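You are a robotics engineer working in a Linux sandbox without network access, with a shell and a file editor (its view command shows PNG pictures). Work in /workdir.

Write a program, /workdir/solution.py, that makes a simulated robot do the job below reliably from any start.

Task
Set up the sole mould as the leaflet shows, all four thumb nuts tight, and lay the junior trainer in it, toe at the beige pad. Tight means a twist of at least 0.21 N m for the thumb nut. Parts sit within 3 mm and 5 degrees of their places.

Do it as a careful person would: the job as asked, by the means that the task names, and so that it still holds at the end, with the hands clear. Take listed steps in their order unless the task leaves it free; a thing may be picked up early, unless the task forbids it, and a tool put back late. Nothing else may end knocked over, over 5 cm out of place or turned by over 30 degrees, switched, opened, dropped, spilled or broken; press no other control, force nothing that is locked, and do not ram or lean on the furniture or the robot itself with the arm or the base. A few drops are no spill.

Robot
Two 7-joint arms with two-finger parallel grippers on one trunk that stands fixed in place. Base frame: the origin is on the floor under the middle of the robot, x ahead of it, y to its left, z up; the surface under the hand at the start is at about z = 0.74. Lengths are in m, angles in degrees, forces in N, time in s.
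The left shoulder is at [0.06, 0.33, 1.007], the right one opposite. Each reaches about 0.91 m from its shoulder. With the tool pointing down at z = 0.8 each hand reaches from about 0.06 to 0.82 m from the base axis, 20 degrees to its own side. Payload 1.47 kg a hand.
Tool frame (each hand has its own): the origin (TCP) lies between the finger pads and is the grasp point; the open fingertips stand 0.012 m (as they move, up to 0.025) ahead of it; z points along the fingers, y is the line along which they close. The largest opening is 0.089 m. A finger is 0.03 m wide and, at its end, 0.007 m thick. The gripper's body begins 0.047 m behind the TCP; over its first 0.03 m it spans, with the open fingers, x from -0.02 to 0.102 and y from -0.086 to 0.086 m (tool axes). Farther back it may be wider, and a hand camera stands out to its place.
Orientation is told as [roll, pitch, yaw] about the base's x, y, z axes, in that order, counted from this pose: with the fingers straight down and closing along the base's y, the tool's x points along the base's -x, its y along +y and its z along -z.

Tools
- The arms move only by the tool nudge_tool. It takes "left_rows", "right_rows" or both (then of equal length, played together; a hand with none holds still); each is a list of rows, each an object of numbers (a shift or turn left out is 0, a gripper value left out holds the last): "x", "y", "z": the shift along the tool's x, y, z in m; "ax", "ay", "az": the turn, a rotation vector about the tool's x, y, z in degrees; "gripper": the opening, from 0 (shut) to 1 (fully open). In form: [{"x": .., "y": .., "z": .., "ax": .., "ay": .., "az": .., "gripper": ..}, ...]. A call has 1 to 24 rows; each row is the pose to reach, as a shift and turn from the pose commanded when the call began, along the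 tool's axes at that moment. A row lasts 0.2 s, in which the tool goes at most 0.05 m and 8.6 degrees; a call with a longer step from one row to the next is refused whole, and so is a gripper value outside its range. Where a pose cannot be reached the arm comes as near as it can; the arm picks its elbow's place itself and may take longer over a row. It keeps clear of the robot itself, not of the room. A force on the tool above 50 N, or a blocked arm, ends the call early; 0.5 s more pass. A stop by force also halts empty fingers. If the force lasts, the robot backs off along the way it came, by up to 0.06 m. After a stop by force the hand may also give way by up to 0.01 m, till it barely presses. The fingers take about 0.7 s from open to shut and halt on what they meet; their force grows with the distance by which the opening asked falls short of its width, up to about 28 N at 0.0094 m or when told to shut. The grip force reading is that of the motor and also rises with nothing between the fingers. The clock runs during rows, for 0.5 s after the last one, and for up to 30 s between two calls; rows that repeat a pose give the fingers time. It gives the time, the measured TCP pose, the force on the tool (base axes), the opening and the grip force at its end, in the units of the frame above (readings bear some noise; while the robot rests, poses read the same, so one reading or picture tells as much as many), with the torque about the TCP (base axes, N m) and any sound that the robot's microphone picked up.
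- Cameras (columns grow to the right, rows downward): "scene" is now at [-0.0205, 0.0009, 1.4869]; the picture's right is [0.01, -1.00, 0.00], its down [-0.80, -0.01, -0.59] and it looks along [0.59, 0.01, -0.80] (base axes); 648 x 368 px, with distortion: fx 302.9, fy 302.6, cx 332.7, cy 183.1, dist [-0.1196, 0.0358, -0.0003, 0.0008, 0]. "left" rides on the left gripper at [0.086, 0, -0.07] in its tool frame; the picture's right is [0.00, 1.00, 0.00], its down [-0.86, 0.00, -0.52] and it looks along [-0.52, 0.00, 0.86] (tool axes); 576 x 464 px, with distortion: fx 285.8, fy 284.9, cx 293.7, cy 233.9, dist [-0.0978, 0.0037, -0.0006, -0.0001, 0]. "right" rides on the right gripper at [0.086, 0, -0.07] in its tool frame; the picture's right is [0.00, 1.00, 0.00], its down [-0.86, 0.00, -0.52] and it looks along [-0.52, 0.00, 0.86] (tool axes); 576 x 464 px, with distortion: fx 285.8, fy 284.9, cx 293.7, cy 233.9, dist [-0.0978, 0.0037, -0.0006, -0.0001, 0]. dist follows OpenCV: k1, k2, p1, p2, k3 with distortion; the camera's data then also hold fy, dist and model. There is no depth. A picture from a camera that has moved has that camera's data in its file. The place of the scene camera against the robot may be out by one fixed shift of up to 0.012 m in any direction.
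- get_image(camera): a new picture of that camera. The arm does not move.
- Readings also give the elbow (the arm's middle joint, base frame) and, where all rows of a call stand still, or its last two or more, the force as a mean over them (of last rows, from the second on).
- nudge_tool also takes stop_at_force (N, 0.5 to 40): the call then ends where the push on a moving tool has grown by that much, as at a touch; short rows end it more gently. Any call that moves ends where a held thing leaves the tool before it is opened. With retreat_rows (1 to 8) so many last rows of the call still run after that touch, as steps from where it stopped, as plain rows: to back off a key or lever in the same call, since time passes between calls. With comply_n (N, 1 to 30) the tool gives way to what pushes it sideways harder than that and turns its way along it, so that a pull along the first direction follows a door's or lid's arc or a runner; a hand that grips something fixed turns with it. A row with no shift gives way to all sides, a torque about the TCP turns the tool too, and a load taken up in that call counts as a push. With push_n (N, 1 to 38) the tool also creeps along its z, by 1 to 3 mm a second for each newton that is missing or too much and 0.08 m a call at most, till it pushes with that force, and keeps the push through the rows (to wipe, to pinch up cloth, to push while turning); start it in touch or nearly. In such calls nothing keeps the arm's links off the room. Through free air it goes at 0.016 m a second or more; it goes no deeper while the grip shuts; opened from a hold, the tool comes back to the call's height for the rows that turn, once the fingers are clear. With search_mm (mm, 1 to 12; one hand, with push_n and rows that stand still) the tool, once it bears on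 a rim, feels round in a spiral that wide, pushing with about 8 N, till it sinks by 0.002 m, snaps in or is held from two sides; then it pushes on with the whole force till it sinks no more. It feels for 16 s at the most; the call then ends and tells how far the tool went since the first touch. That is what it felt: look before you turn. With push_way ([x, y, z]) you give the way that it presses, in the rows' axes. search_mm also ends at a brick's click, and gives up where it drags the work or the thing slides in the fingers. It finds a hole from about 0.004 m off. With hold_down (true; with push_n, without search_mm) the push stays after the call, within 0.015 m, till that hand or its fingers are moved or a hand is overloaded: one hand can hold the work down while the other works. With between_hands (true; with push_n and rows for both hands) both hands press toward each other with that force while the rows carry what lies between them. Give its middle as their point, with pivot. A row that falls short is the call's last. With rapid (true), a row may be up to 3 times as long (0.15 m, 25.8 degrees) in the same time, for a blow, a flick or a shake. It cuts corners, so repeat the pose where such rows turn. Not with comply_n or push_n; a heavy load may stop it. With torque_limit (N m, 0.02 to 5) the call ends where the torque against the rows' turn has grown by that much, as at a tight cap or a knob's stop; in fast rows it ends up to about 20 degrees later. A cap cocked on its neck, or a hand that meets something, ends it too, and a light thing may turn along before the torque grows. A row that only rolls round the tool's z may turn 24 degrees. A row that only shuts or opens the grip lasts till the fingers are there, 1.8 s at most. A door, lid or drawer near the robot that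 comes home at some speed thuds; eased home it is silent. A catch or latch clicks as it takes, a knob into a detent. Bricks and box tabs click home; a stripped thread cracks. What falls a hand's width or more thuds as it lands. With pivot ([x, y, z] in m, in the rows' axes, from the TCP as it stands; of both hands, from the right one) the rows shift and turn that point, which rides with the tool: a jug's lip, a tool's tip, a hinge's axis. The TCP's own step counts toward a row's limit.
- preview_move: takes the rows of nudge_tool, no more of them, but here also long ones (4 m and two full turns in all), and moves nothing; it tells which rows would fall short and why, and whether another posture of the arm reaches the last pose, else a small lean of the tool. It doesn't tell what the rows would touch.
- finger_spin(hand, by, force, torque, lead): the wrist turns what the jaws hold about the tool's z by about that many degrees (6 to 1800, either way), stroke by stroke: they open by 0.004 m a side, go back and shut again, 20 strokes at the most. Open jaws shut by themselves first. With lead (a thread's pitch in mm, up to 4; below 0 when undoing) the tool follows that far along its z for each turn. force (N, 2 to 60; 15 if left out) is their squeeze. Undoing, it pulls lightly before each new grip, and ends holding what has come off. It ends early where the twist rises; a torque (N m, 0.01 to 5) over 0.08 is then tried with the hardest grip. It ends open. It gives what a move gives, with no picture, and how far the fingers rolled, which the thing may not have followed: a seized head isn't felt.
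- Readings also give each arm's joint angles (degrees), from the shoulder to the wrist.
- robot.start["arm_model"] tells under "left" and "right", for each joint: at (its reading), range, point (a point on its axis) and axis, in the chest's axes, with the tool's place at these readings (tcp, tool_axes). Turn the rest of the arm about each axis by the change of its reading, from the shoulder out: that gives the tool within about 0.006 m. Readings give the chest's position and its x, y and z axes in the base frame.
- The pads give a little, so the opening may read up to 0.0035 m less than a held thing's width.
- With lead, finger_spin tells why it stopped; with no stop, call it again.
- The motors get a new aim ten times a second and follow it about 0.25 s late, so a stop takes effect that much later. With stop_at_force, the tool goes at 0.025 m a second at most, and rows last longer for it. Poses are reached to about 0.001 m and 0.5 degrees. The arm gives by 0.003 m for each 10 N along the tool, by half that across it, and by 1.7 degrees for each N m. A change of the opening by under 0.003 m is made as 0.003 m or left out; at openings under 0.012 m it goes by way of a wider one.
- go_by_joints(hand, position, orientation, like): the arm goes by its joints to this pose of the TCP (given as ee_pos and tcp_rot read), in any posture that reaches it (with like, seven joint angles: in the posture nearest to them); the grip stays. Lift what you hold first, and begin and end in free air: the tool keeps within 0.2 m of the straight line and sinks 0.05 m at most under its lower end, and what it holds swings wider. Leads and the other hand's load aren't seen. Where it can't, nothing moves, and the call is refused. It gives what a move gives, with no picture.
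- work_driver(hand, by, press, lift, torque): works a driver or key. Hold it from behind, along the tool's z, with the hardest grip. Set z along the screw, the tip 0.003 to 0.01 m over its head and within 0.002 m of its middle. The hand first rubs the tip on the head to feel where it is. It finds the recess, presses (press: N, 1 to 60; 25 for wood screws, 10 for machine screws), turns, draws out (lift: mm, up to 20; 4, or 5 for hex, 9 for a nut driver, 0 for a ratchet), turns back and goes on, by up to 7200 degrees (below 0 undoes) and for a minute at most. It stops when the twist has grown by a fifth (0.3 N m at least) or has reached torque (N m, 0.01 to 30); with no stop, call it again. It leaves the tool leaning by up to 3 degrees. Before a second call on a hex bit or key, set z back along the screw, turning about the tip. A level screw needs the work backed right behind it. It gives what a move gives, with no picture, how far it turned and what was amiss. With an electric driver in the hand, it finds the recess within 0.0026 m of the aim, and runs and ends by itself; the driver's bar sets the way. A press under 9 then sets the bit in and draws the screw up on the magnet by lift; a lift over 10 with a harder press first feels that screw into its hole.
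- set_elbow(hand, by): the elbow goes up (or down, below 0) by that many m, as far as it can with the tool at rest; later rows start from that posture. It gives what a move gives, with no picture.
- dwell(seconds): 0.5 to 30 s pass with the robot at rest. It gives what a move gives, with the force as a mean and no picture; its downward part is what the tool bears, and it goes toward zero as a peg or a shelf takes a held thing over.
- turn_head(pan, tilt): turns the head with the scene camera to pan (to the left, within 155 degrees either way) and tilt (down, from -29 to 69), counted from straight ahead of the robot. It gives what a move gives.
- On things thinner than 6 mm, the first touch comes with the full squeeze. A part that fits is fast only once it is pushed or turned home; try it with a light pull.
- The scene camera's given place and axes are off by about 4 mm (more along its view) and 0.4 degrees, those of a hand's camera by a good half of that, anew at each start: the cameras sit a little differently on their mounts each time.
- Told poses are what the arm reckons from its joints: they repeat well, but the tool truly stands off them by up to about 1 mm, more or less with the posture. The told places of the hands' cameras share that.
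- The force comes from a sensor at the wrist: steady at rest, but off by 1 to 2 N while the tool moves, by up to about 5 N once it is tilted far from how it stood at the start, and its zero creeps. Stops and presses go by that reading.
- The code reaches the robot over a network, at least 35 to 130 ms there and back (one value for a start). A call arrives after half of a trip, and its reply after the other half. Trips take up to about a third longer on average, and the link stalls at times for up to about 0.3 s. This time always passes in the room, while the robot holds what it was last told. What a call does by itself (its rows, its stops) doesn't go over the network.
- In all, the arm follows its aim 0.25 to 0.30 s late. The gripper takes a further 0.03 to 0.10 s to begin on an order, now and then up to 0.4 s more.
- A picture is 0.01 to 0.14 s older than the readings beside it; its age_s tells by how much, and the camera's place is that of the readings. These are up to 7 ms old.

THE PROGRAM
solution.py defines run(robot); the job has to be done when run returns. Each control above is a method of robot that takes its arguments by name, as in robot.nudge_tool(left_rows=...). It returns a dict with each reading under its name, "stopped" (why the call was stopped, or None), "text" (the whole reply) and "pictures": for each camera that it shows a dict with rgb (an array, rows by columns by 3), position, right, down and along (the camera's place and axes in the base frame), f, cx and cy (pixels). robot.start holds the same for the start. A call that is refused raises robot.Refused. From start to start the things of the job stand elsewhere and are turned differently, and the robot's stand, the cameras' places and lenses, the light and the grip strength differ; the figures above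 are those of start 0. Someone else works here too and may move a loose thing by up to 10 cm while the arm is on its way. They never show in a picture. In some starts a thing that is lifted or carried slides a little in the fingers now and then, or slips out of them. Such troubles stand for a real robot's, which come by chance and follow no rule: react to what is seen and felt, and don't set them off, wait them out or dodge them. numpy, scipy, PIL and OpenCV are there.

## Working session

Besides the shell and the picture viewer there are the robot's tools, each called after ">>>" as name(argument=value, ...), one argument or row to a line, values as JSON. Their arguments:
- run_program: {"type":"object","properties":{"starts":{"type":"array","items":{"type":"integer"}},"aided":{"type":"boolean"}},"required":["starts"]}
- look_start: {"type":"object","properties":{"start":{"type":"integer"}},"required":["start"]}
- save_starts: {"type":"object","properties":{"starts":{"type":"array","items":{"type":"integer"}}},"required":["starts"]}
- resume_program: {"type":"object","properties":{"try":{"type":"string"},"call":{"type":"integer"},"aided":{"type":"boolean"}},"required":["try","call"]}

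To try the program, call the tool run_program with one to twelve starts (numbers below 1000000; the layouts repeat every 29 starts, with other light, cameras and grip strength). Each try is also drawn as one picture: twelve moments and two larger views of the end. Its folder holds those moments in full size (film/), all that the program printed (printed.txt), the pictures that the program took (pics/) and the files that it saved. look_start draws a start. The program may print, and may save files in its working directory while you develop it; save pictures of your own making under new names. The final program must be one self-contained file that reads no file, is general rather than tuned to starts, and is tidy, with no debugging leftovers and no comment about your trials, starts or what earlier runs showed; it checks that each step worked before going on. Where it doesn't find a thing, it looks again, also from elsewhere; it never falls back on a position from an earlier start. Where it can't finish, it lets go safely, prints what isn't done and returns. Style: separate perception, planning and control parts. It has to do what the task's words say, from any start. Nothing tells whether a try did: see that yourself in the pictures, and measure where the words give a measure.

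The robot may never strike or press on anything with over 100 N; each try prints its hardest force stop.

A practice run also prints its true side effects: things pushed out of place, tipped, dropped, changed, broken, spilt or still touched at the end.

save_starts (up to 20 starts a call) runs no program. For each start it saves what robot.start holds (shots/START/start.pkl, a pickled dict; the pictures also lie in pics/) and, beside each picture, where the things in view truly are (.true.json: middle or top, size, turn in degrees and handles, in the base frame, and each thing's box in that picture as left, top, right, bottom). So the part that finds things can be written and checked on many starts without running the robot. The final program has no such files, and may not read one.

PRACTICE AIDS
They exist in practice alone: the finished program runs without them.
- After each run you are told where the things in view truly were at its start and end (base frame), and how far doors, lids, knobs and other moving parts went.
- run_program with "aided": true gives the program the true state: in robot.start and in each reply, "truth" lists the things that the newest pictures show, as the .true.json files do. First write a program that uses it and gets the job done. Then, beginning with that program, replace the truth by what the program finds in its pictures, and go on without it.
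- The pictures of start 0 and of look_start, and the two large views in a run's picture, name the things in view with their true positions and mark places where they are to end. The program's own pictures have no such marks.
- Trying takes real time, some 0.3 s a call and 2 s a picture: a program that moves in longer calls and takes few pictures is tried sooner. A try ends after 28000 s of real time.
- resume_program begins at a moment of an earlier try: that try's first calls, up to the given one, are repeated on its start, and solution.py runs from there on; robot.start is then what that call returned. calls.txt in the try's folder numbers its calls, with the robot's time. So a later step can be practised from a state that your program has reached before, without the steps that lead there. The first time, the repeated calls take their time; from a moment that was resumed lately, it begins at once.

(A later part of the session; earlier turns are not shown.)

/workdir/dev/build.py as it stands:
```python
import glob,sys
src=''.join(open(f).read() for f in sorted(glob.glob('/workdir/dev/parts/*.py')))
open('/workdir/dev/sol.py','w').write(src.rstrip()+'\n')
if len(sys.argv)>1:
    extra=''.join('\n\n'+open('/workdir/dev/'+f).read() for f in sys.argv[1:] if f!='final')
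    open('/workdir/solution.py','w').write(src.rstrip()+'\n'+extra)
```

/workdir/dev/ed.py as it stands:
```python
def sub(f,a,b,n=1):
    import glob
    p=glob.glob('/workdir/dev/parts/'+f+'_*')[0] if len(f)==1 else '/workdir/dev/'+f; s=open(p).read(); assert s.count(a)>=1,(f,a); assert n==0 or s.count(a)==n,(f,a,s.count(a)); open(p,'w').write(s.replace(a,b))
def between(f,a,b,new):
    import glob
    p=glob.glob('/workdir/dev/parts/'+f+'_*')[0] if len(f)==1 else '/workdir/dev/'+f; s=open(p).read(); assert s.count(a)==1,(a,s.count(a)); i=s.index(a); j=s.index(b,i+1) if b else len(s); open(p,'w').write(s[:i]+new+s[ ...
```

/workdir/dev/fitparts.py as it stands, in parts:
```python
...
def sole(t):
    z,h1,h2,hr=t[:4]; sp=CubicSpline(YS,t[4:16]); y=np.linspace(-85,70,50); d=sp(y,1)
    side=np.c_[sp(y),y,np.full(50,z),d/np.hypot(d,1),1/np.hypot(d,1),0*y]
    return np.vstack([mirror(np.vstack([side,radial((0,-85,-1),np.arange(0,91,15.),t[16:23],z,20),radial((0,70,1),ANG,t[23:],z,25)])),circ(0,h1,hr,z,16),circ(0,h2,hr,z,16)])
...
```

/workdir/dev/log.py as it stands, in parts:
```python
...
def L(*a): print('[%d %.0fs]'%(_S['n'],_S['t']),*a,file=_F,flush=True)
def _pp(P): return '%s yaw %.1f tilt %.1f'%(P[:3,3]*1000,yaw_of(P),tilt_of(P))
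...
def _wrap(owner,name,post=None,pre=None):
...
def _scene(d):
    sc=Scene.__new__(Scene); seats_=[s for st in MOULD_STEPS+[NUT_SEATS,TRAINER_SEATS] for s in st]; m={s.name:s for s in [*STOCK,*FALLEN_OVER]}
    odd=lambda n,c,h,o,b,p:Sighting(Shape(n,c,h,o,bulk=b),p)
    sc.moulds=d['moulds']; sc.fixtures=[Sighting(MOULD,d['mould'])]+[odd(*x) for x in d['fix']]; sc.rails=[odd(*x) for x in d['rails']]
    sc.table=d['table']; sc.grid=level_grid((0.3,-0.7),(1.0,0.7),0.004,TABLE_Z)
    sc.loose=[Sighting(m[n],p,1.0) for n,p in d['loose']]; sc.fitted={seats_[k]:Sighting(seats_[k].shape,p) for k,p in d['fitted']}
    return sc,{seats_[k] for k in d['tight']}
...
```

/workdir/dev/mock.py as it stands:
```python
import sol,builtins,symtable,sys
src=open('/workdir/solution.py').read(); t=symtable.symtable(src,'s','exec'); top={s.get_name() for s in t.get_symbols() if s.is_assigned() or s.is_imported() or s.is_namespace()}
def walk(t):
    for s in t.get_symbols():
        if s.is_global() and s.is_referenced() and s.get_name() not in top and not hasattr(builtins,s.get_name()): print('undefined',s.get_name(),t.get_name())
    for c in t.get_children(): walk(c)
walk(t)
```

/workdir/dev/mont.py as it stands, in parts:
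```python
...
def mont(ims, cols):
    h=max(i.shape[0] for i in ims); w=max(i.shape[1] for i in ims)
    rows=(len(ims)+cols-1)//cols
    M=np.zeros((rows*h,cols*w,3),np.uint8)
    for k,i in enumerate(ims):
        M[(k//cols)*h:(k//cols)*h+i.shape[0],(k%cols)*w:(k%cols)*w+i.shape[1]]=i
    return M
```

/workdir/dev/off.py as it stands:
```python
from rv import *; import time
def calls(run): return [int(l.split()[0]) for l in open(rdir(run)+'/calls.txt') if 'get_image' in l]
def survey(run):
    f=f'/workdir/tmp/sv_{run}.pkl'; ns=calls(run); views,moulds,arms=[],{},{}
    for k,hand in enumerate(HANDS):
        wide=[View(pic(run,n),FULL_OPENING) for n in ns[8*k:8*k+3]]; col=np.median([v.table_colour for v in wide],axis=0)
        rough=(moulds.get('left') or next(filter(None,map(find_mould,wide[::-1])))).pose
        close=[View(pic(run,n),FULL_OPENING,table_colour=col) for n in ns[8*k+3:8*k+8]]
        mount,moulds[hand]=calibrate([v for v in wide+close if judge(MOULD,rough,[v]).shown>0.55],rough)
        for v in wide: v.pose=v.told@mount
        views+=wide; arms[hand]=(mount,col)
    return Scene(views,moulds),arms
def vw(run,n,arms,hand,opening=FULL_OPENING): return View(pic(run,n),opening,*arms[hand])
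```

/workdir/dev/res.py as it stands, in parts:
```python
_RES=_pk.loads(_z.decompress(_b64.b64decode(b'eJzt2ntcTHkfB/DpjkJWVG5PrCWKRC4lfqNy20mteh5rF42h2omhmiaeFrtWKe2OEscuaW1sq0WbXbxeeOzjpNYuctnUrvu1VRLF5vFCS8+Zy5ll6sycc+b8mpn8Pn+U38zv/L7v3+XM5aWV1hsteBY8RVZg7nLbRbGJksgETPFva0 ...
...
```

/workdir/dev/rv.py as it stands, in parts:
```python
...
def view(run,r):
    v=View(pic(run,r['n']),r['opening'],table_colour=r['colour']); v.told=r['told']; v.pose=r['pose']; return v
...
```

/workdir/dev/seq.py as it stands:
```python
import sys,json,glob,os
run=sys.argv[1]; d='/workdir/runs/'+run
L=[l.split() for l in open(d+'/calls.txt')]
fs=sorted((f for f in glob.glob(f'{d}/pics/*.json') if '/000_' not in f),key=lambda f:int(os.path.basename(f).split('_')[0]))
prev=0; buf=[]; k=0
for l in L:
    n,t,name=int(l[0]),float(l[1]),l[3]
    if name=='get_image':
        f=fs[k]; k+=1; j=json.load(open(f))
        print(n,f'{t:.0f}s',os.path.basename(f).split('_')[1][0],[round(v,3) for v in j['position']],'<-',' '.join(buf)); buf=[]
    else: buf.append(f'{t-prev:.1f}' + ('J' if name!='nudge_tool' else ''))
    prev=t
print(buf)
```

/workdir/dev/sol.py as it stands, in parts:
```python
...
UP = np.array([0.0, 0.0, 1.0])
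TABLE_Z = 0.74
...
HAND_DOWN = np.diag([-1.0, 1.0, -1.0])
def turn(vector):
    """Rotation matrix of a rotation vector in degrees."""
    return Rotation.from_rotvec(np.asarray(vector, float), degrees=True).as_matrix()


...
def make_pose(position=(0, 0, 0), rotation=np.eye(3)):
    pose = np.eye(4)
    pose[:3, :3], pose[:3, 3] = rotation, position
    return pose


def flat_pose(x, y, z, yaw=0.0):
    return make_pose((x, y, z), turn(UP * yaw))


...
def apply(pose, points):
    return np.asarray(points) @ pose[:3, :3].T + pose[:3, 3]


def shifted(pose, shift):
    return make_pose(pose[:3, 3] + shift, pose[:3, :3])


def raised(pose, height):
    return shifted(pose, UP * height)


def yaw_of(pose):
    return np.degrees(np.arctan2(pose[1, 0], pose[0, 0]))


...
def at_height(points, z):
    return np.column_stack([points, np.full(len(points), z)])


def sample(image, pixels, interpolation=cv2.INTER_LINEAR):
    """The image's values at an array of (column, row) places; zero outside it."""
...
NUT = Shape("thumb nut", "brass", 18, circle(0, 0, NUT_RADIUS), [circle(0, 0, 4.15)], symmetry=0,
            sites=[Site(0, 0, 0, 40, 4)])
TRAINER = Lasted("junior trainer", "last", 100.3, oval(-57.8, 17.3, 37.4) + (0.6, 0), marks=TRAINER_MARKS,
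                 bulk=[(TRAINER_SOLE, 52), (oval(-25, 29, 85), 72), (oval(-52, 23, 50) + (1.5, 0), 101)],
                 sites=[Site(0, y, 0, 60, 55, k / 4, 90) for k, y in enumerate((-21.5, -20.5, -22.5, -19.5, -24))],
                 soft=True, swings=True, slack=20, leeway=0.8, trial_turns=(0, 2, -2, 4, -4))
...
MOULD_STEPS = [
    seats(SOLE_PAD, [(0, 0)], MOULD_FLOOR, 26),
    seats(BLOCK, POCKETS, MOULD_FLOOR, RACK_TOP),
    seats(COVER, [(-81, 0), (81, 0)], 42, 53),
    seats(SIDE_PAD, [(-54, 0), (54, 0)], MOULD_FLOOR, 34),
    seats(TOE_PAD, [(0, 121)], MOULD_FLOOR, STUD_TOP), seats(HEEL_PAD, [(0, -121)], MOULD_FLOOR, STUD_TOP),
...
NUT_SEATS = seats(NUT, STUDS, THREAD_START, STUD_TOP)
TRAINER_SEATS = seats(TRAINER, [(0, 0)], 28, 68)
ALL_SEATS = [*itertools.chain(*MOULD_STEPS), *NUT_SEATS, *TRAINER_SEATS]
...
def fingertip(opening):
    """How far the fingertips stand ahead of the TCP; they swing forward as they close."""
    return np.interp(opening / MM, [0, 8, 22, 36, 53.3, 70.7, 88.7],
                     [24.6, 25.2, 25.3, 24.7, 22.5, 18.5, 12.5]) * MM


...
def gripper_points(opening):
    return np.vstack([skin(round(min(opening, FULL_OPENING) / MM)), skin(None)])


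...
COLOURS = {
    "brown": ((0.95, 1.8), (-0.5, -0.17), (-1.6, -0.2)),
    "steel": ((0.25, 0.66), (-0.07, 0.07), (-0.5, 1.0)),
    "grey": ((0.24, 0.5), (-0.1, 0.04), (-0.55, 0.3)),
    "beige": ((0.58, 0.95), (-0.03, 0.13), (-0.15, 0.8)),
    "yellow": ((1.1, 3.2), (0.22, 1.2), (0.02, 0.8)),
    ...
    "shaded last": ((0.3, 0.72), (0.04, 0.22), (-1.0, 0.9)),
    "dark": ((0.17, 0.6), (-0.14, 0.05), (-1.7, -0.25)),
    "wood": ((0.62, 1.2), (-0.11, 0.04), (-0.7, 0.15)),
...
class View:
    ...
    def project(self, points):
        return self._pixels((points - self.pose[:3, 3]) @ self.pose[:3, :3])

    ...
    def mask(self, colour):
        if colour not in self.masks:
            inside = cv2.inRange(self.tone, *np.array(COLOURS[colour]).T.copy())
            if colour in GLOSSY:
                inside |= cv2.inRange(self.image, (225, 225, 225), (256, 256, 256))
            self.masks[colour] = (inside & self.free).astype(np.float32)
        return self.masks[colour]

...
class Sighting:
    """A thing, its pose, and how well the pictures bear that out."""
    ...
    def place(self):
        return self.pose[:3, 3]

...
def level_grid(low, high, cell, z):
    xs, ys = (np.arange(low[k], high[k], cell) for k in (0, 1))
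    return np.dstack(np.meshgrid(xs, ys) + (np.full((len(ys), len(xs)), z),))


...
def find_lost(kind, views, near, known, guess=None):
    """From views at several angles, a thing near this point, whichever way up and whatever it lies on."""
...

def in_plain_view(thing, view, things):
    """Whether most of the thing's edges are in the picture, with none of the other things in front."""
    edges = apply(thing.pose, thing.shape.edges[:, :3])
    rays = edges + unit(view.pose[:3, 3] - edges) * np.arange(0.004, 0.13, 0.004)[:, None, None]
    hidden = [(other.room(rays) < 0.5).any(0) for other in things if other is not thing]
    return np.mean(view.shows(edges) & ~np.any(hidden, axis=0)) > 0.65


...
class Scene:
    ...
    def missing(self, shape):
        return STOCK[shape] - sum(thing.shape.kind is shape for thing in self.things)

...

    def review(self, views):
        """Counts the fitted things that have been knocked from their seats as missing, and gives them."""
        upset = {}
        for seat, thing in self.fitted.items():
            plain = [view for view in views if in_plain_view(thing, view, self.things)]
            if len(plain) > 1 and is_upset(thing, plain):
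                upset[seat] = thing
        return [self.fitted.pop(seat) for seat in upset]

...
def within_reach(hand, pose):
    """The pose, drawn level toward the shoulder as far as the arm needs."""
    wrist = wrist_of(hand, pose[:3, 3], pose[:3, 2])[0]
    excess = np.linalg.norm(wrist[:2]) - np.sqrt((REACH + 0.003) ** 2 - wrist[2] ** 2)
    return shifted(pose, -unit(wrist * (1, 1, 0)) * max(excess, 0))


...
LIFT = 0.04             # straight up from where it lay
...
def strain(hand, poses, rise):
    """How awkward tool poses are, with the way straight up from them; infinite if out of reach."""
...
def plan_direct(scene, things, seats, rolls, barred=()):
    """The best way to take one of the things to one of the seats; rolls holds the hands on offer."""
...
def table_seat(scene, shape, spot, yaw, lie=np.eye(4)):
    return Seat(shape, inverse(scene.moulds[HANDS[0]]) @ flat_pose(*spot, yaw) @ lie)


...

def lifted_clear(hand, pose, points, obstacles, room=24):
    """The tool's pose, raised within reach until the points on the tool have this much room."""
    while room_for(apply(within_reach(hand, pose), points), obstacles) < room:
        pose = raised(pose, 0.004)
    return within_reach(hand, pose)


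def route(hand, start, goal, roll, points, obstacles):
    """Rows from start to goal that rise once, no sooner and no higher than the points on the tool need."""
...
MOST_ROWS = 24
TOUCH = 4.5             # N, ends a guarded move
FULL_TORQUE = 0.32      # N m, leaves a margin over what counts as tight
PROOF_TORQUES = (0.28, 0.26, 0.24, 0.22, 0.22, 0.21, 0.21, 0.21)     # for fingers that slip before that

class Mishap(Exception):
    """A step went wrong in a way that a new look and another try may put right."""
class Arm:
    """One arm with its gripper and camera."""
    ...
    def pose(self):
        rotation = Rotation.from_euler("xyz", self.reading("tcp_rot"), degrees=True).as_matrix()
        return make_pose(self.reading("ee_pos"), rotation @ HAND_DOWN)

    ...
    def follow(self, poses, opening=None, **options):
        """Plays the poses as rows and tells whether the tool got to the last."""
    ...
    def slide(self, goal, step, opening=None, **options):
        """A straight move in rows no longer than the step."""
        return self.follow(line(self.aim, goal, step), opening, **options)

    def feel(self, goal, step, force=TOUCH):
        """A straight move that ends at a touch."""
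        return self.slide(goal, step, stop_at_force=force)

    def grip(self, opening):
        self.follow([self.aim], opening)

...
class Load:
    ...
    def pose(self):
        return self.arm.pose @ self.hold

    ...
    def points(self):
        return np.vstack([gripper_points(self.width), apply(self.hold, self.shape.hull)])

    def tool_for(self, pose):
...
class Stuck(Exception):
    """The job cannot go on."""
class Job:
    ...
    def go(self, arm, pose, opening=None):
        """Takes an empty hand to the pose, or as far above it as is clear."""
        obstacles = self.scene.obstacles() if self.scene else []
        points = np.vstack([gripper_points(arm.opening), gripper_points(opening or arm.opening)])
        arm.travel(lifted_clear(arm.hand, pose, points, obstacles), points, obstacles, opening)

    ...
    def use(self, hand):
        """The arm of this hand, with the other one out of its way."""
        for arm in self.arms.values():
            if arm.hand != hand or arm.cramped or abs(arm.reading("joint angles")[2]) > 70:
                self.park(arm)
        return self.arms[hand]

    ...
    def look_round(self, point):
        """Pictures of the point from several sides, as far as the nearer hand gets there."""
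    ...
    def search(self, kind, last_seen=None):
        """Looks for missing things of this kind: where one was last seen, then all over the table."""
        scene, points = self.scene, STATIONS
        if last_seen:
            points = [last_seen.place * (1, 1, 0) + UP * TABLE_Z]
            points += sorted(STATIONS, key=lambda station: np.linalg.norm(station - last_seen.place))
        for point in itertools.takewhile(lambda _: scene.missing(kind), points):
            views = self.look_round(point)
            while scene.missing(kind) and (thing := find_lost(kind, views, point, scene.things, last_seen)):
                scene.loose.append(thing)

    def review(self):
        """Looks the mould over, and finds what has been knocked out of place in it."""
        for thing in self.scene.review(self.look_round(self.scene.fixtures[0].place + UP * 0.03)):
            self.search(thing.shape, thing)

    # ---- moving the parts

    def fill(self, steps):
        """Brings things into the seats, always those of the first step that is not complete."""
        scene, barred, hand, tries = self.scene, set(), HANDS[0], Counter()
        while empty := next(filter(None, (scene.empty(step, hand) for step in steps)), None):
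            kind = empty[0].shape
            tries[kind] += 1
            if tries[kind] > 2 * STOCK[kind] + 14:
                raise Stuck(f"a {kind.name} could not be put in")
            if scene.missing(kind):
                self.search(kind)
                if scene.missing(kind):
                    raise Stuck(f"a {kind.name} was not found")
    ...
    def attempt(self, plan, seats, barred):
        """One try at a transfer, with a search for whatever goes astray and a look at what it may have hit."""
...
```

View /workdir/tmp/a.png

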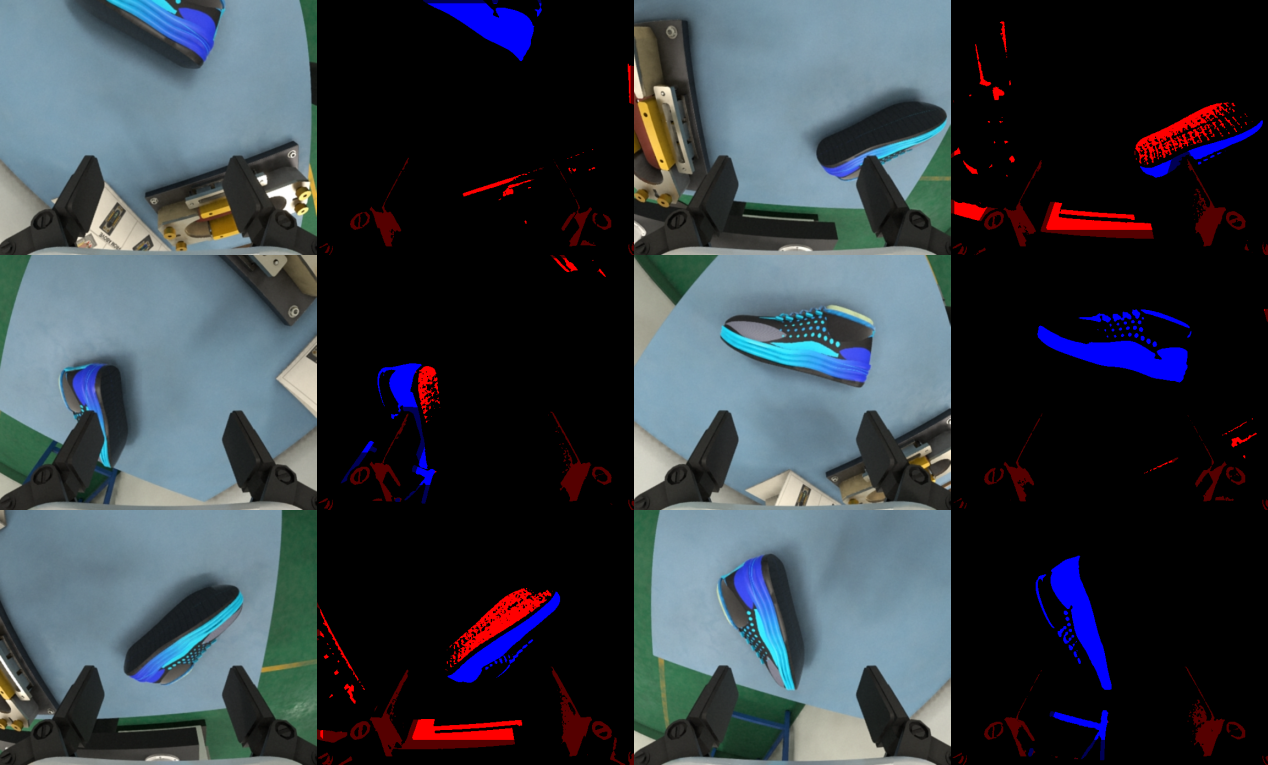

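```bash
cd /workdir/dev; cat mkres.py; cat ed.py; python3 seq.py 027_start206 | tail -48 | cut -c1-150 | head -16; cat > t54.py <<'E'
from off import *
run='027_start206'; sc,arms=survey(run); ns=[n for n in calls(run) if n>630]
COLOURS['midsole']=((-4,-0.45),(-2,2),(-2.5,1.2))
views=[vw(run,n,arms,'right') for n in ns[3:6]]
near=np.array([0.557,-0.441]); ims=[]
for z in (0.04,0.05,0.06,0.07,0.08,0.09):
    g=level_grid(near-0.14,near+0.14,0.001,TABLE_Z+z)
    m=np.dstack([sample(v.mask('midsole'),v.project(g)) for v in views]); print(z,(m.min(2)>0.5).sum())
    ims.append((m*255).astype(np.uint8)[::-1])
g=level_grid(near-0.14,near+0.14,0.001,TABLE_Z+0.06)
for v in views: ims.append(np.clip(sample(v.image,v.project(g)),0,255).astype(np.uint8)[::-1,:,::-1])
cv2.imwrite('/workdir/tmp/a.png',mont([cv2.resize(i,None,fx=1.4,fy=1.4) for i in ims],3))
E
./py t54.py
```

```text
# mkres.py RUN N : writes res.py, which restores the scene saved at or before call N in place of the survey
import sys,pickle,zlib,base64
ST=pickle.load(open(f'/workdir/runs/{sys.argv[1]}/states.pkl','rb')); k=max(x for x in ST if x<=int(sys.argv[2])); print('state of call',k)
open('res.py','w').write('''_RES=_pk.loads(_z.decompress(_b64.b64decode(%r)))
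def _restore(self):
    self.scene,self.tight=_scene(_RES)
    for h,a in self.arms.items(): a.mount,a.table_colour=_RES['arms'][h]
Job.survey=_restore
'''%base64.b64encode(zlib.compress(pickle.dumps(ST[k]))))
def sub(f,a,b,n=1):
    import glob
    p=glob.glob('/workdir/dev/parts/'+f+'_*')[0] if len(f)==1 else '/workdir/dev/'+f; s=open(p).read(); assert s.count(a)>=1,(f,a); assert n==0 or s.count(a)==n,(f,a,s.count(a)); open(p,'w').write(s.replace(a,b))
def between(f,a,b,new):
    import glob
    p=glob.glob('/workdir/dev/parts/'+f+'_*')[0] if len(f)==1 else '/workdir/dev/'+f; s=open(p).read(); assert s.count(a)==1,(a,s.count(a)); i=s.index(a); j=s.index(b,i+1) if b else len(s); open(p,'w').write(s[:i]+new+s[j:])
728 1592s l [0.822, 0.558, 1.014] <- 4.9
730 1597s l [0.654, 0.598, 1.013] <- 4.9
733 1609s l [0.448, 0.442, 1.014] <- 9.4 2.9
735 1614s l [0.538, 0.587, 1.013] <- 4.9
737 1619s l [0.366, 0.592, 1.014] <- 4.9
740 1633s r [0.366, -0.592, 1.012] <- 8.8 4.9
742 1638s r [0.538, -0.587, 1.013] <- 4.9
744 1643s r [0.448, -0.442, 1.013] <- 4.9
747 1651s r [0.415, -0.361, 1.013] <- 5.6 2.3
749 1656s r [0.548, -0.255, 1.012] <- 4.9
751 1661s r [0.388, -0.193, 1.012] <- 4.9
756 1676s l [0.358, -0.034, 1.013] <- 6.0 1.1 5.5 2.0
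758 1681s l [0.526, -0.063, 1.014] <- 4.8
760 1686s l [0.468, 0.097, 1.014] <- 4.9
763 1694s l [0.388, 0.193, 1.013] <- 6.2 2.4
765 1699s l [0.547, 0.255, 1.014] <- 4.9
0.04 2897
0.05 3714
0.06 4178
0.07 4190
0.08 3158
0.09 1469
```

View /workdir/tmp/a.png

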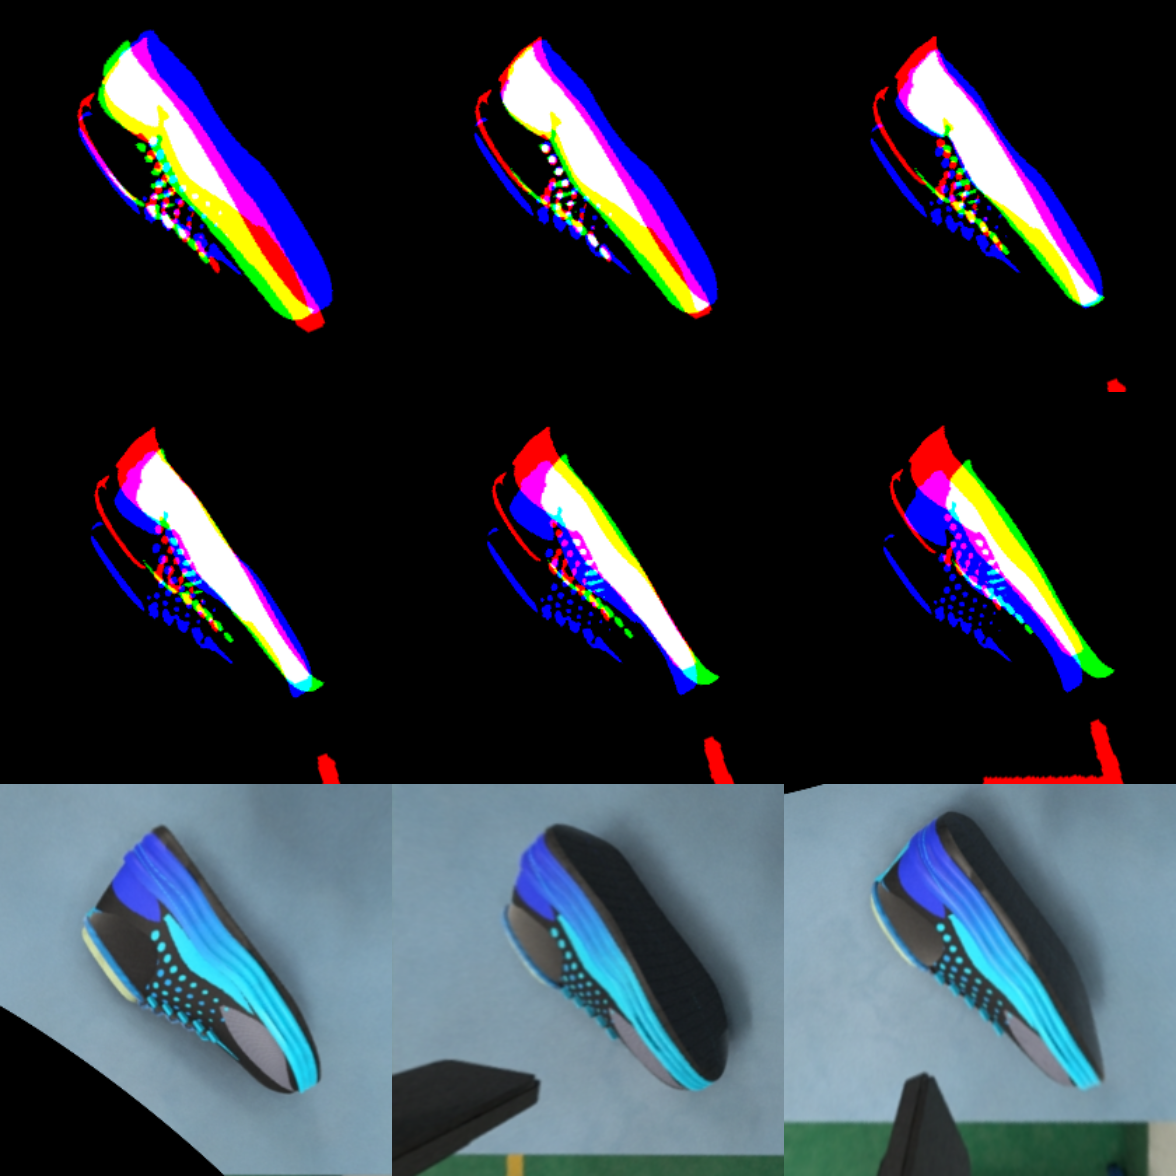

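```bash
cd /workdir/runs; grep -h "SLID" 02[0-8]_*/log.txt 01[5-9]_*/log.txt | cut -c1-150 | awk '{$1="";$2="";print}' | python3 -c "
import sys,re
seen=[]
for l in sys.stdin:
    m=re.search(r'held (.*?) SLID sup (\S+).*d\(tool\) \[(.*?)\] \[(.*?)\]',l)
    if m:
        d=[float(x) for x in m[3].split()]; r=[float(x) for x in m[4].split()]
        if max(map(abs,d))>2.5: print(m[1].ljust(28),m[2],d,r)
" | sort | head -70
```

```text
beige toe pad                0.99 [1.93, 0.26, 4.64] [0.14, 3.39, 0.12]
beige toe pad                1.00 [2.39, 0.87, 2.96] [-0.13, 3.44, -0.19]
heel clamp plate             0.92 [-2.55, 1.46, -1.31] [0.08, -0.76, -2.21]
heel clamp plate             0.98 [2.73, 0.5, 2.91] [0.54, -9.8, 2.1]
slotted cover                0.88 [1.01, -1.34, -2.63] [0.02, 0.13, 0.15]
slotted cover                0.90 [-0.23, 0.34, 3.53] [0.01, 0.03, -0.01]
slotted cover                0.93 [-0.87, 1.32, 2.53] [-0.01, -0.14, -0.16]
slotted cover                0.94 [-18.38, 0.05, 6.03] [-0.22, -27.63, 0.25]
slotted cover                1.00 [5.84, -0.02, 1.22] [0.02, 10.24, 0.03]
thumb nut                    0.59 [-0.72, 0.56, -3.82] [0.01, 0.16, -0.01]
thumb nut                    0.61 [-0.08, 0.13, 4.27] [0.0, -0.85, 0.07]
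thumb nut                    0.94 [-3.01, 0.4, 3.78] [0.02, -3.72, -0.05]
toe clamp plate              0.91 [-1.72, -0.43, 3.03] [0.09, -3.7, -0.4]
toe clamp plate              0.93 [-1.3, -0.06, 2.87] [0.14, -2.18, -0.14]
wall block                   0.65 [-3.55, -0.05, -6.94] [0.06, 2.69, 0.08]
wall block                   0.71 [-3.39, 0.11, -6.8] [0.28, 3.99, 0.37]
wall block                   0.93 [-0.2, 0.65, 3.0] [0.01, 0.82, -0.07]
wall block                   0.95 [-0.56, 0.23, 3.79] [-0.01, 0.38, 0.02]
wall block                   0.97 [-1.12, 0.25, 4.64] [-0.03, -1.94, 0.1]
wall block                   1.00 [-0.35, -0.23, 2.57] [0.0, -0.28, -0.03]
wall block                   1.00 [-3.71, -0.08, -3.27] [-0.09, -2.25, -0.06]
wall block                   1.00 [-4.34, -0.0, -3.74] [0.01, -2.69, 0.0]
wall block                   1.00 [-4.74, -0.02, -3.57] [-0.03, -2.48, -0.04]
wall block                   1.00 [-4.9, 0.08, -3.07] [0.07, -2.93, 0.09]
wall block                   1.00 [-5.26, -0.07, -3.95] [-0.07, -3.19, -0.06]
wall block                   1.00 [0.31, 0.69, 2.52] [0.01, 1.22, 0.05]
wall block                   1.00 [2.46, -0.01, -7.51] [-0.11, 12.62, -0.21]
wall block                   1.00 [2.6, -0.02, -6.88] [-0.1, 12.63, -0.19]
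wall block                   1.00 [4.31, -0.02, 2.89] [-0.03, 2.33, -0.03]
yellow side pad              1.00 [-0.47, -0.46, 6.03] [-0.01, -0.18, 0.17]
```

```bash
cd /workdir/dev; cat > e1.py <<'E'
from ed import *
sub('c','''    "dark": (''','''    "midsole": ((-4.0, -0.45), (-2.0, 2.0), (-1.5, 1.2)),
    "dark": (''')
sub('c','''def in_plain_view(''','''def find_ridge(views, near):
    """The raised edge of a fallen shoe's sole, as a pose with +x away from its eyelets; or None."""
    def blue(level):
        return np.uint8([sample(view.mask("midsole"), view.project(level)) > 0.5 for view in views])

    cell = 0.0015
    levels = (level_grid(near - 0.2, near + 0.2, cell, TABLE_Z + z) for z in np.arange(0.05, 0.15, 0.01))
    level = max(levels, key=lambda level: blue(level).all(0).sum())
    stripe = level[blue(level).all(0)]
    if len(stripe) * cell ** 2 < 0.001:
        return None
    middle = stripe.mean(0)
    across = np.linalg.svd(stripe - middle, full_matrices=False)[2][1]
    specks = np.vstack([cv2.connectedComponentsWithStats(mask)[3][1:] for mask in blue(level)])
    specks = level[0, 0] + at_height(specks * cell, 0) - middle
    if np.sign(specks[np.linalg.norm(specks, axis=1) < 0.09] @ across).sum() > 0:
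        across = -across
    edge = middle + across * np.percentile((stripe - middle) @ across, 97)
    return flat_pose(*edge, np.degrees(np.arctan2(across[1], across[0])))


def in_plain_view(''')
sub('e','''def lifted_clear(''','''def plan_roll(ridge):
    """The hand that rolls a fallen shoe onto its sole, its pose on the ridge, and its shifts from there."""
    swing = np.array([ridge[:3, :3] @ turn((0, angle, 0)) @ UP for angle in np.linspace(-15, 50, 25)]) * 0.07
    tools = [ridge @ flat_pose(0, 0, fingertip(0), yaw) @ make_pose(rotation=HAND_DOWN) for yaw in (0, 180)]
    ways = [(strain(hand, np.array([tool, shifted(tool, swing[-1] - swing[0])]), LIFT).max(), hand, tool)
            for hand in HANDS for tool in tools]
    cost, hand, tool = min(ways, key=lambda way: way[0])
    return (hand, tool, swing[1:] - swing[0]) if np.isfinite(cost) else None


def lifted_clear(''')
sub('f','''TOUCH = 4.5             # N, ends a guarded move
''','''TOUCH = 4.5             # N, ends a guarded move
SAG = 0.01              # a carried thing may slide down so far
''')
sub('f','''        return np.vstack([gripper_points(self.width), apply(self.hold, self.shape.hull)])
''','''        hull = apply(self.hold, self.shape.hull)
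        return np.vstack([gripper_points(self.width), hull, hull - SAG * UP @ self.arm.aim[:3, :3]])
''')
sub('f','''    def grip(self, opening):
''','''    def drag(self, shifts, force):
        """Shifts the tool while it presses along its fingers."""
        self.follow([shifted(self.aim, shift) for shift in shifts], push_n=force)
        self.aim = self.pose

    def grip(self, opening):
''')
between('g','''        for point in itertools.takewhile(lambda _: scene.missing(kind), points):''','''    def review(''','''        for point in itertools.takewhile(lambda _: scene.missing(kind), points):
            for _ in range(6):
                views = self.look_round(point)
                while scene.missing(kind) and (thing := find_lost(kind, views, point, scene.things, last_seen)):
                    scene.loose.append(thing)
                if kind is not TRAINER or not scene.missing(kind) or (ridge := find_ridge(views, point)) is None:
                    break
                if np.linalg.norm((ridge[:3, 3] - point)[:2]) < 0.05:       # else it may be partly out of view
                    self.roll_upright(ridge)
                point = flat_pose(*ridge[:2, 3], TABLE_Z, yaw_of(ridge))[:3, 3]

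    def roll_upright(self, ridge):
        """Presses on the raised edge of a fallen shoe and draws it over, so that it settles on its sole."""
        if not (plan := plan_roll(ridge)):
            raise Stuck("no hand reaches the fallen trainer")
        hand, tool, shifts = plan
        arm = self.use(hand)
        self.go(arm, raised(tool, LIFT), 0)
        if not arm.feel(raised(tool, -0.025), 0.004):
            arm.drag(shifts, 10)
        arm.slide(within_reach(hand, raised(arm.aim, 0.1)), 0.015)

''')
sub('g','''                point = flat_pose(*ridge[:2, 3], TABLE_Z, yaw_of(ridge))[:3, 3]
''','''                point = np.r_[ridge[:2, 3], TABLE_Z]
''')
E
python3 e1.py; python3 build.py; cat > t55.py <<'E'
from off import *
run='027_start206'; sc,arms=survey(run); ns=[n for n in calls(run) if n>630]
for k in range(0,15,3):
    try: views=[vw(run,n,arms,'right') for n in ns[k:k+3]]
    except Exception as e: print(e); continue
    near=np.mean([v.pose[:3,3] for v in views],0); near[2]=TABLE_Z
    t=time.time(); r=find_ridge(views,near); print(ns[k],near.round(3),r is not None and (r[:3,3].round(3),round(yaw_of(r))),time.time()-t)
    if r is not None: print(plan_roll(r)[0],plan_roll(r)[2][[0,11,-1]].round(3))
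import pickle,zlib,base64,itertools
for seat in ALL_SEATS[:-1]: sc.fitted[seat]=Sighting(seat.shape,sc.moulds['left']@seat.pose@make_pose(UP*(-0.008 if seat.shape is NUT else 0)))
print([(t.shape.name,t.place) for t in sc.loose if t.shape is TRAINER])
E
./py t55.py; cat > mkres2.py <<'E'
# mkres2.py RUN : res.py with the mould complete and only the trainer loose, for an unlogged run
from off import *
import pickle,zlib,base64,sys
run=sys.argv[1]; sc,arms=survey(run)
odd=lambda t:(t.shape.name,t.shape.colour,t.shape.height,t.shape.outline,t.shape.bulk,t.pose)
d=dict(moulds=sc.moulds,mould=sc.fixtures[0].pose,fix=[odd(t) for t in sc.fixtures[1:]],rails=[odd(t) for t in sc.rails],table=sc.table,
  loose=[(t.shape.name,t.pose) for t in sc.loose if t.shape is TRAINER],
  fitted=[(k,sc.moulds['left']@s.pose@make_pose(UP*(-0.008 if s.shape is NUT else 0))) for k,s in enumerate(ALL_SEATS[:-1])],
  tight=[ALL_SEATS.index(s) for s in NUT_SEATS],arms=arms)
open('res.py','w').write('''_RES=_pk.loads(_z.decompress(_b64.b64decode(%r)))
def _restore(self):
    self.scene,self.tight=_scene(_RES)
    for h,a in self.arms.items(): a.mount,a.table_colour=_RES['arms'][h]
Job.survey=_restore
'''%base64.b64encode(zlib.compress(pickle.dumps(d))))
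E
./py mkres2.py 027_start206; python3 seq.py 027_start206 | sed -n '/^62[0-9] /p;/^63[0-9] /p;/^64[0-9] /p' | cut -c1-60
```

```text
634 [ 0.61 -0.28  0.74] (array([ 0.53, -0.36,  0.79]), 19) 0.08644747734069824
right [[ 0.    0.    0.  ]
 [ 0.04  0.01 -0.  ]
 [ 0.07  0.02 -0.02]]
641 [ 0.6  -0.41  0.74] (array([ 0.57, -0.4 ,  0.8 ]), 37) 0.08386421203613281
right [[ 0.    0.    0.  ]
 [ 0.03  0.02 -0.  ]
 [ 0.06  0.04 -0.02]]
648 [ 0.6  -0.14  0.74] False 0.0742940902709961
655 [ 0.75 -0.27  0.74] False 0.07559084892272949
662 [ 0.45 -0.27  0.74] (array([ 0.56, -0.38,  0.8 ]), 39) 0.08139848709106445
right [[ 0.    0.    0.  ]
 [ 0.03  0.02 -0.  ]
 [ 0.06  0.04 -0.02]]
[('junior trainer', array([ 0.64, -0.47,  0.74]))]
620 1181s r [0.577, -0.38, 0.997] <- 5.3 5.1 1.8 0.8 0.8 1.0
622 1183s r [0.578, -0.378, 0.938] <- 2.0
627 1190s r [0.578, -0.378, 0.928] <- 0.9 3.2 1.8 1.4
634 1206s r [0.565, -0.367, 1.013] <- 2.2 0.9 1.4 1.4 5.8 3.
636 1211s r [0.705, -0.267, 1.013] <- 4.9
638 1216s r [0.549, -0.197, 1.014] <- 4.9
641 1243s r [0.54, -0.483, 1.012] <- 23.8 3.4
643 1248s r [0.698, -0.419, 1.013] <- 4.9
645 1253s r [0.564, -0.314, 1.013] <- 4.9
648 1278s r [0.583, -0.232, 1.013] <- 22.5 2.5
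```

```bash
cd /workdir/dev; cat > x_roll.py <<'E'
# dev: lets the trainer go in mid-carry, to practise the recovery
_MOST=80; _LONG=900; _DROPS=[globals().get('_N',5)]; _RNG=np.random.default_rng(globals().get('_SEED',1))
def _tt(): return [(t['centre'],t['yaw'],t['tilt']) for t in _S.get('last') or [] if t['name']=='junior trainer']
def _ridge(r,c,dt,views,near):
    _REC.append(dict(kind='ridge',n=_S['n'],shape='',views=[dict(n=v.n,pose=v.pose,told=v.told,colour=v.table_colour,opening=v.opening,truth=v.truth) for v in views],near=near))
    L('  RIDGE',r is not None and _pp(r),'truth',_tt()[:1])
_wrap(_G,'find_ridge',_ridge)
_search=Job.search; STATIONS_ALL=STATIONS
def _search2(self,kind,last_seen=None):
    global STATIONS
    STATIONS=sorted(STATIONS_ALL,key=lambda s:np.linalg.norm(s-last_seen.place))[:3] if last_seen else []
    _search(self,kind,last_seen)
Job.search=_search2
_travel=Arm.travel
def _travel2(self,goal,points,obstacles,opening=None):
    load=_S['job'].load
    if load and load.plan.seat.entry and load.shape is TRAINER and _DROPS[0]>0:
        _DROPS[0]-=1
        rows=route(self.hand,self.aim,goal,self.roll,points,obstacles); k=int(_RNG.integers(1,max(2,int(len(rows)*globals().get('_FAR',0.7)))))
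        rows=(rows+rows[-1:]*3)[:k+4]
        if len(rows)>24: self.follow(rows[:-20]); rows=rows[-20:]
        self.follow(rows,[0]*(len(rows)-4)+[load.width+0.012]*4); self.grip(load.width+0.02); self.slide(raised(self.aim,0.06),0.015)
        L('TESTDROP',k,'at',(rows[-3]@load.hold)[:3,3]*1000)
        raise Mishap('--- test drop')
    _travel(self,goal,points,obstacles,opening)
Arm.travel=_travel2
def _do(self):
    self.survey(); scene=self.scene
    self.search(TRAINER,scene.loose.pop())
    while True:
        self.fill(MOULD_STEPS+[TRAINER_SEATS]); L('DONE',_tt())
        if not _DROPS[0]: break
        thing=scene.fitted.pop(TRAINER_SEATS[0]); scene.loose.append(thing); thing.support=1.0
        spot=np.array([_RNG.uniform(0.48,0.6),scene.fixtures[0].place[1]-_RNG.uniform(0.4,0.48),TABLE_Z]); yaw=_RNG.uniform(0,360)
        plan=plan_direct(scene,[thing],[table_seat(scene,TRAINER,spot,yaw+k) for k in (0,20)],{'right':self.arms['right'].roll})
        self.attempt(plan,[plan.seat],set())
Job.do=_do
E
echo "_N=4;_SEED=1" > x_n.py; python3 build.py log.py res.py x_n.py x_roll.py; python3 mock.py
```

```text
(no output)
```

>>> resume_program(
  try="027_start206",
  call=645,
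  aided=true,
)

```text
start 206: the program ran to its end; ended at 2248 s after 267 calls; force stops 1, the hardest at 50 N; side effects: none; picture: runs/031_start206/film.png
truly, at the start (base frame, m): brown sole pad middle [0.485, -0.292, 0.745], turned -87.0 degrees; wall block middle [0.534, 0.478, 0.752], turned 71.0 degrees; wall block middle [0.749, 0.006, 0.752], turned 7.0 degrees; wall block middle [0.689, 0.179, 0.752], turned -46.0 degrees; wall block middle [0.696, 0.449, 0.752], turned -7.0 degrees; wall block middle [0.694, 0.279, 0.752], turned -10.0 degrees; wall block middle [0.778, 0.399, 0.752], turned -141.0 degrees; slotted cover middle [0.624, -0.156, 0.744], turned -81.0 degrees; slotted cover middle [0.676, -0.216, 0.744], turned 91.0 degrees; yellow side pad middle [0.421, -0.153, 0.765], turned -95.0 degrees; yellow side pad middle [0.461, -0.218, 0.765], turned -93.0 degrees; grey heel pad middle [0.412, 0.189, 0.761], turned -102.0 degrees; beige toe pad middle [0.561, 0.209, 0.761], turned -159.0 degrees; heel clamp plate middle [0.4, 0.428, 0.755], turned -92.0 degrees; toe clamp plate middle [0.544, 0.367, 0.755], turned 170.0 degrees; junior trainer middle [0.634, -0.468, 0.791], turned -147.0 degrees
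truly, at the end (base frame, m): brown sole pad middle [0.555, 0.01, 0.763], turned -90.0 degrees; wall block middle [0.597, 0.091, 0.77], turned 90.0 degrees; wall block middle [0.513, 0.09, 0.77], turned -90.0 degrees; wall block middle [0.555, -0.071, 0.77], turned -90.0 degrees; wall block middle [0.555, 0.091, 0.77], turned -89.0 degrees; wall block middle [0.597, -0.071, 0.77], turned -89.0 degrees; wall block middle [0.513, -0.071, 0.77], turned 90.0 degrees; slotted cover middle [0.555, -0.071, 0.786], turned -90.0 degrees; slotted cover middle [0.555, 0.092, 0.786], turned 90.0 degrees; yellow side pad middle [0.554, -0.044, 0.783], turned -90.0 degrees; yellow side pad middle [0.555, 0.064, 0.783], turned -90.0 degrees; grey heel pad middle [0.433, 0.01, 0.779], turned -90.0 degrees; beige toe pad middle [0.676, 0.01, 0.779], turned -90.0 degrees; heel clamp plate middle [0.434, 0.009, 0.803], turned -90.0 degrees; toe clamp plate middle [0.676, 0.011, 0.803], turned -90.0 degrees; junior trainer middle [0.584, -0.428, 0.77], turned 20.0 degrees
Stopped: a junior trainer was not found.
Not done: junior trainer not in place.
t=2248 calls 267 cpu 266 [(19, 'right arm did not get through (None)'), (21, 'right arm did not get through (None)'), (31, 'right arm did not get through (None)'), (33, 'right arm did not get through (None)'), (43, 'right arm did not get through (None)'), (45, 'right arm did not get through (None)'), (55, 'right arm did not get through (None)'), (57, 'right arm did not get through (None)')]
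```

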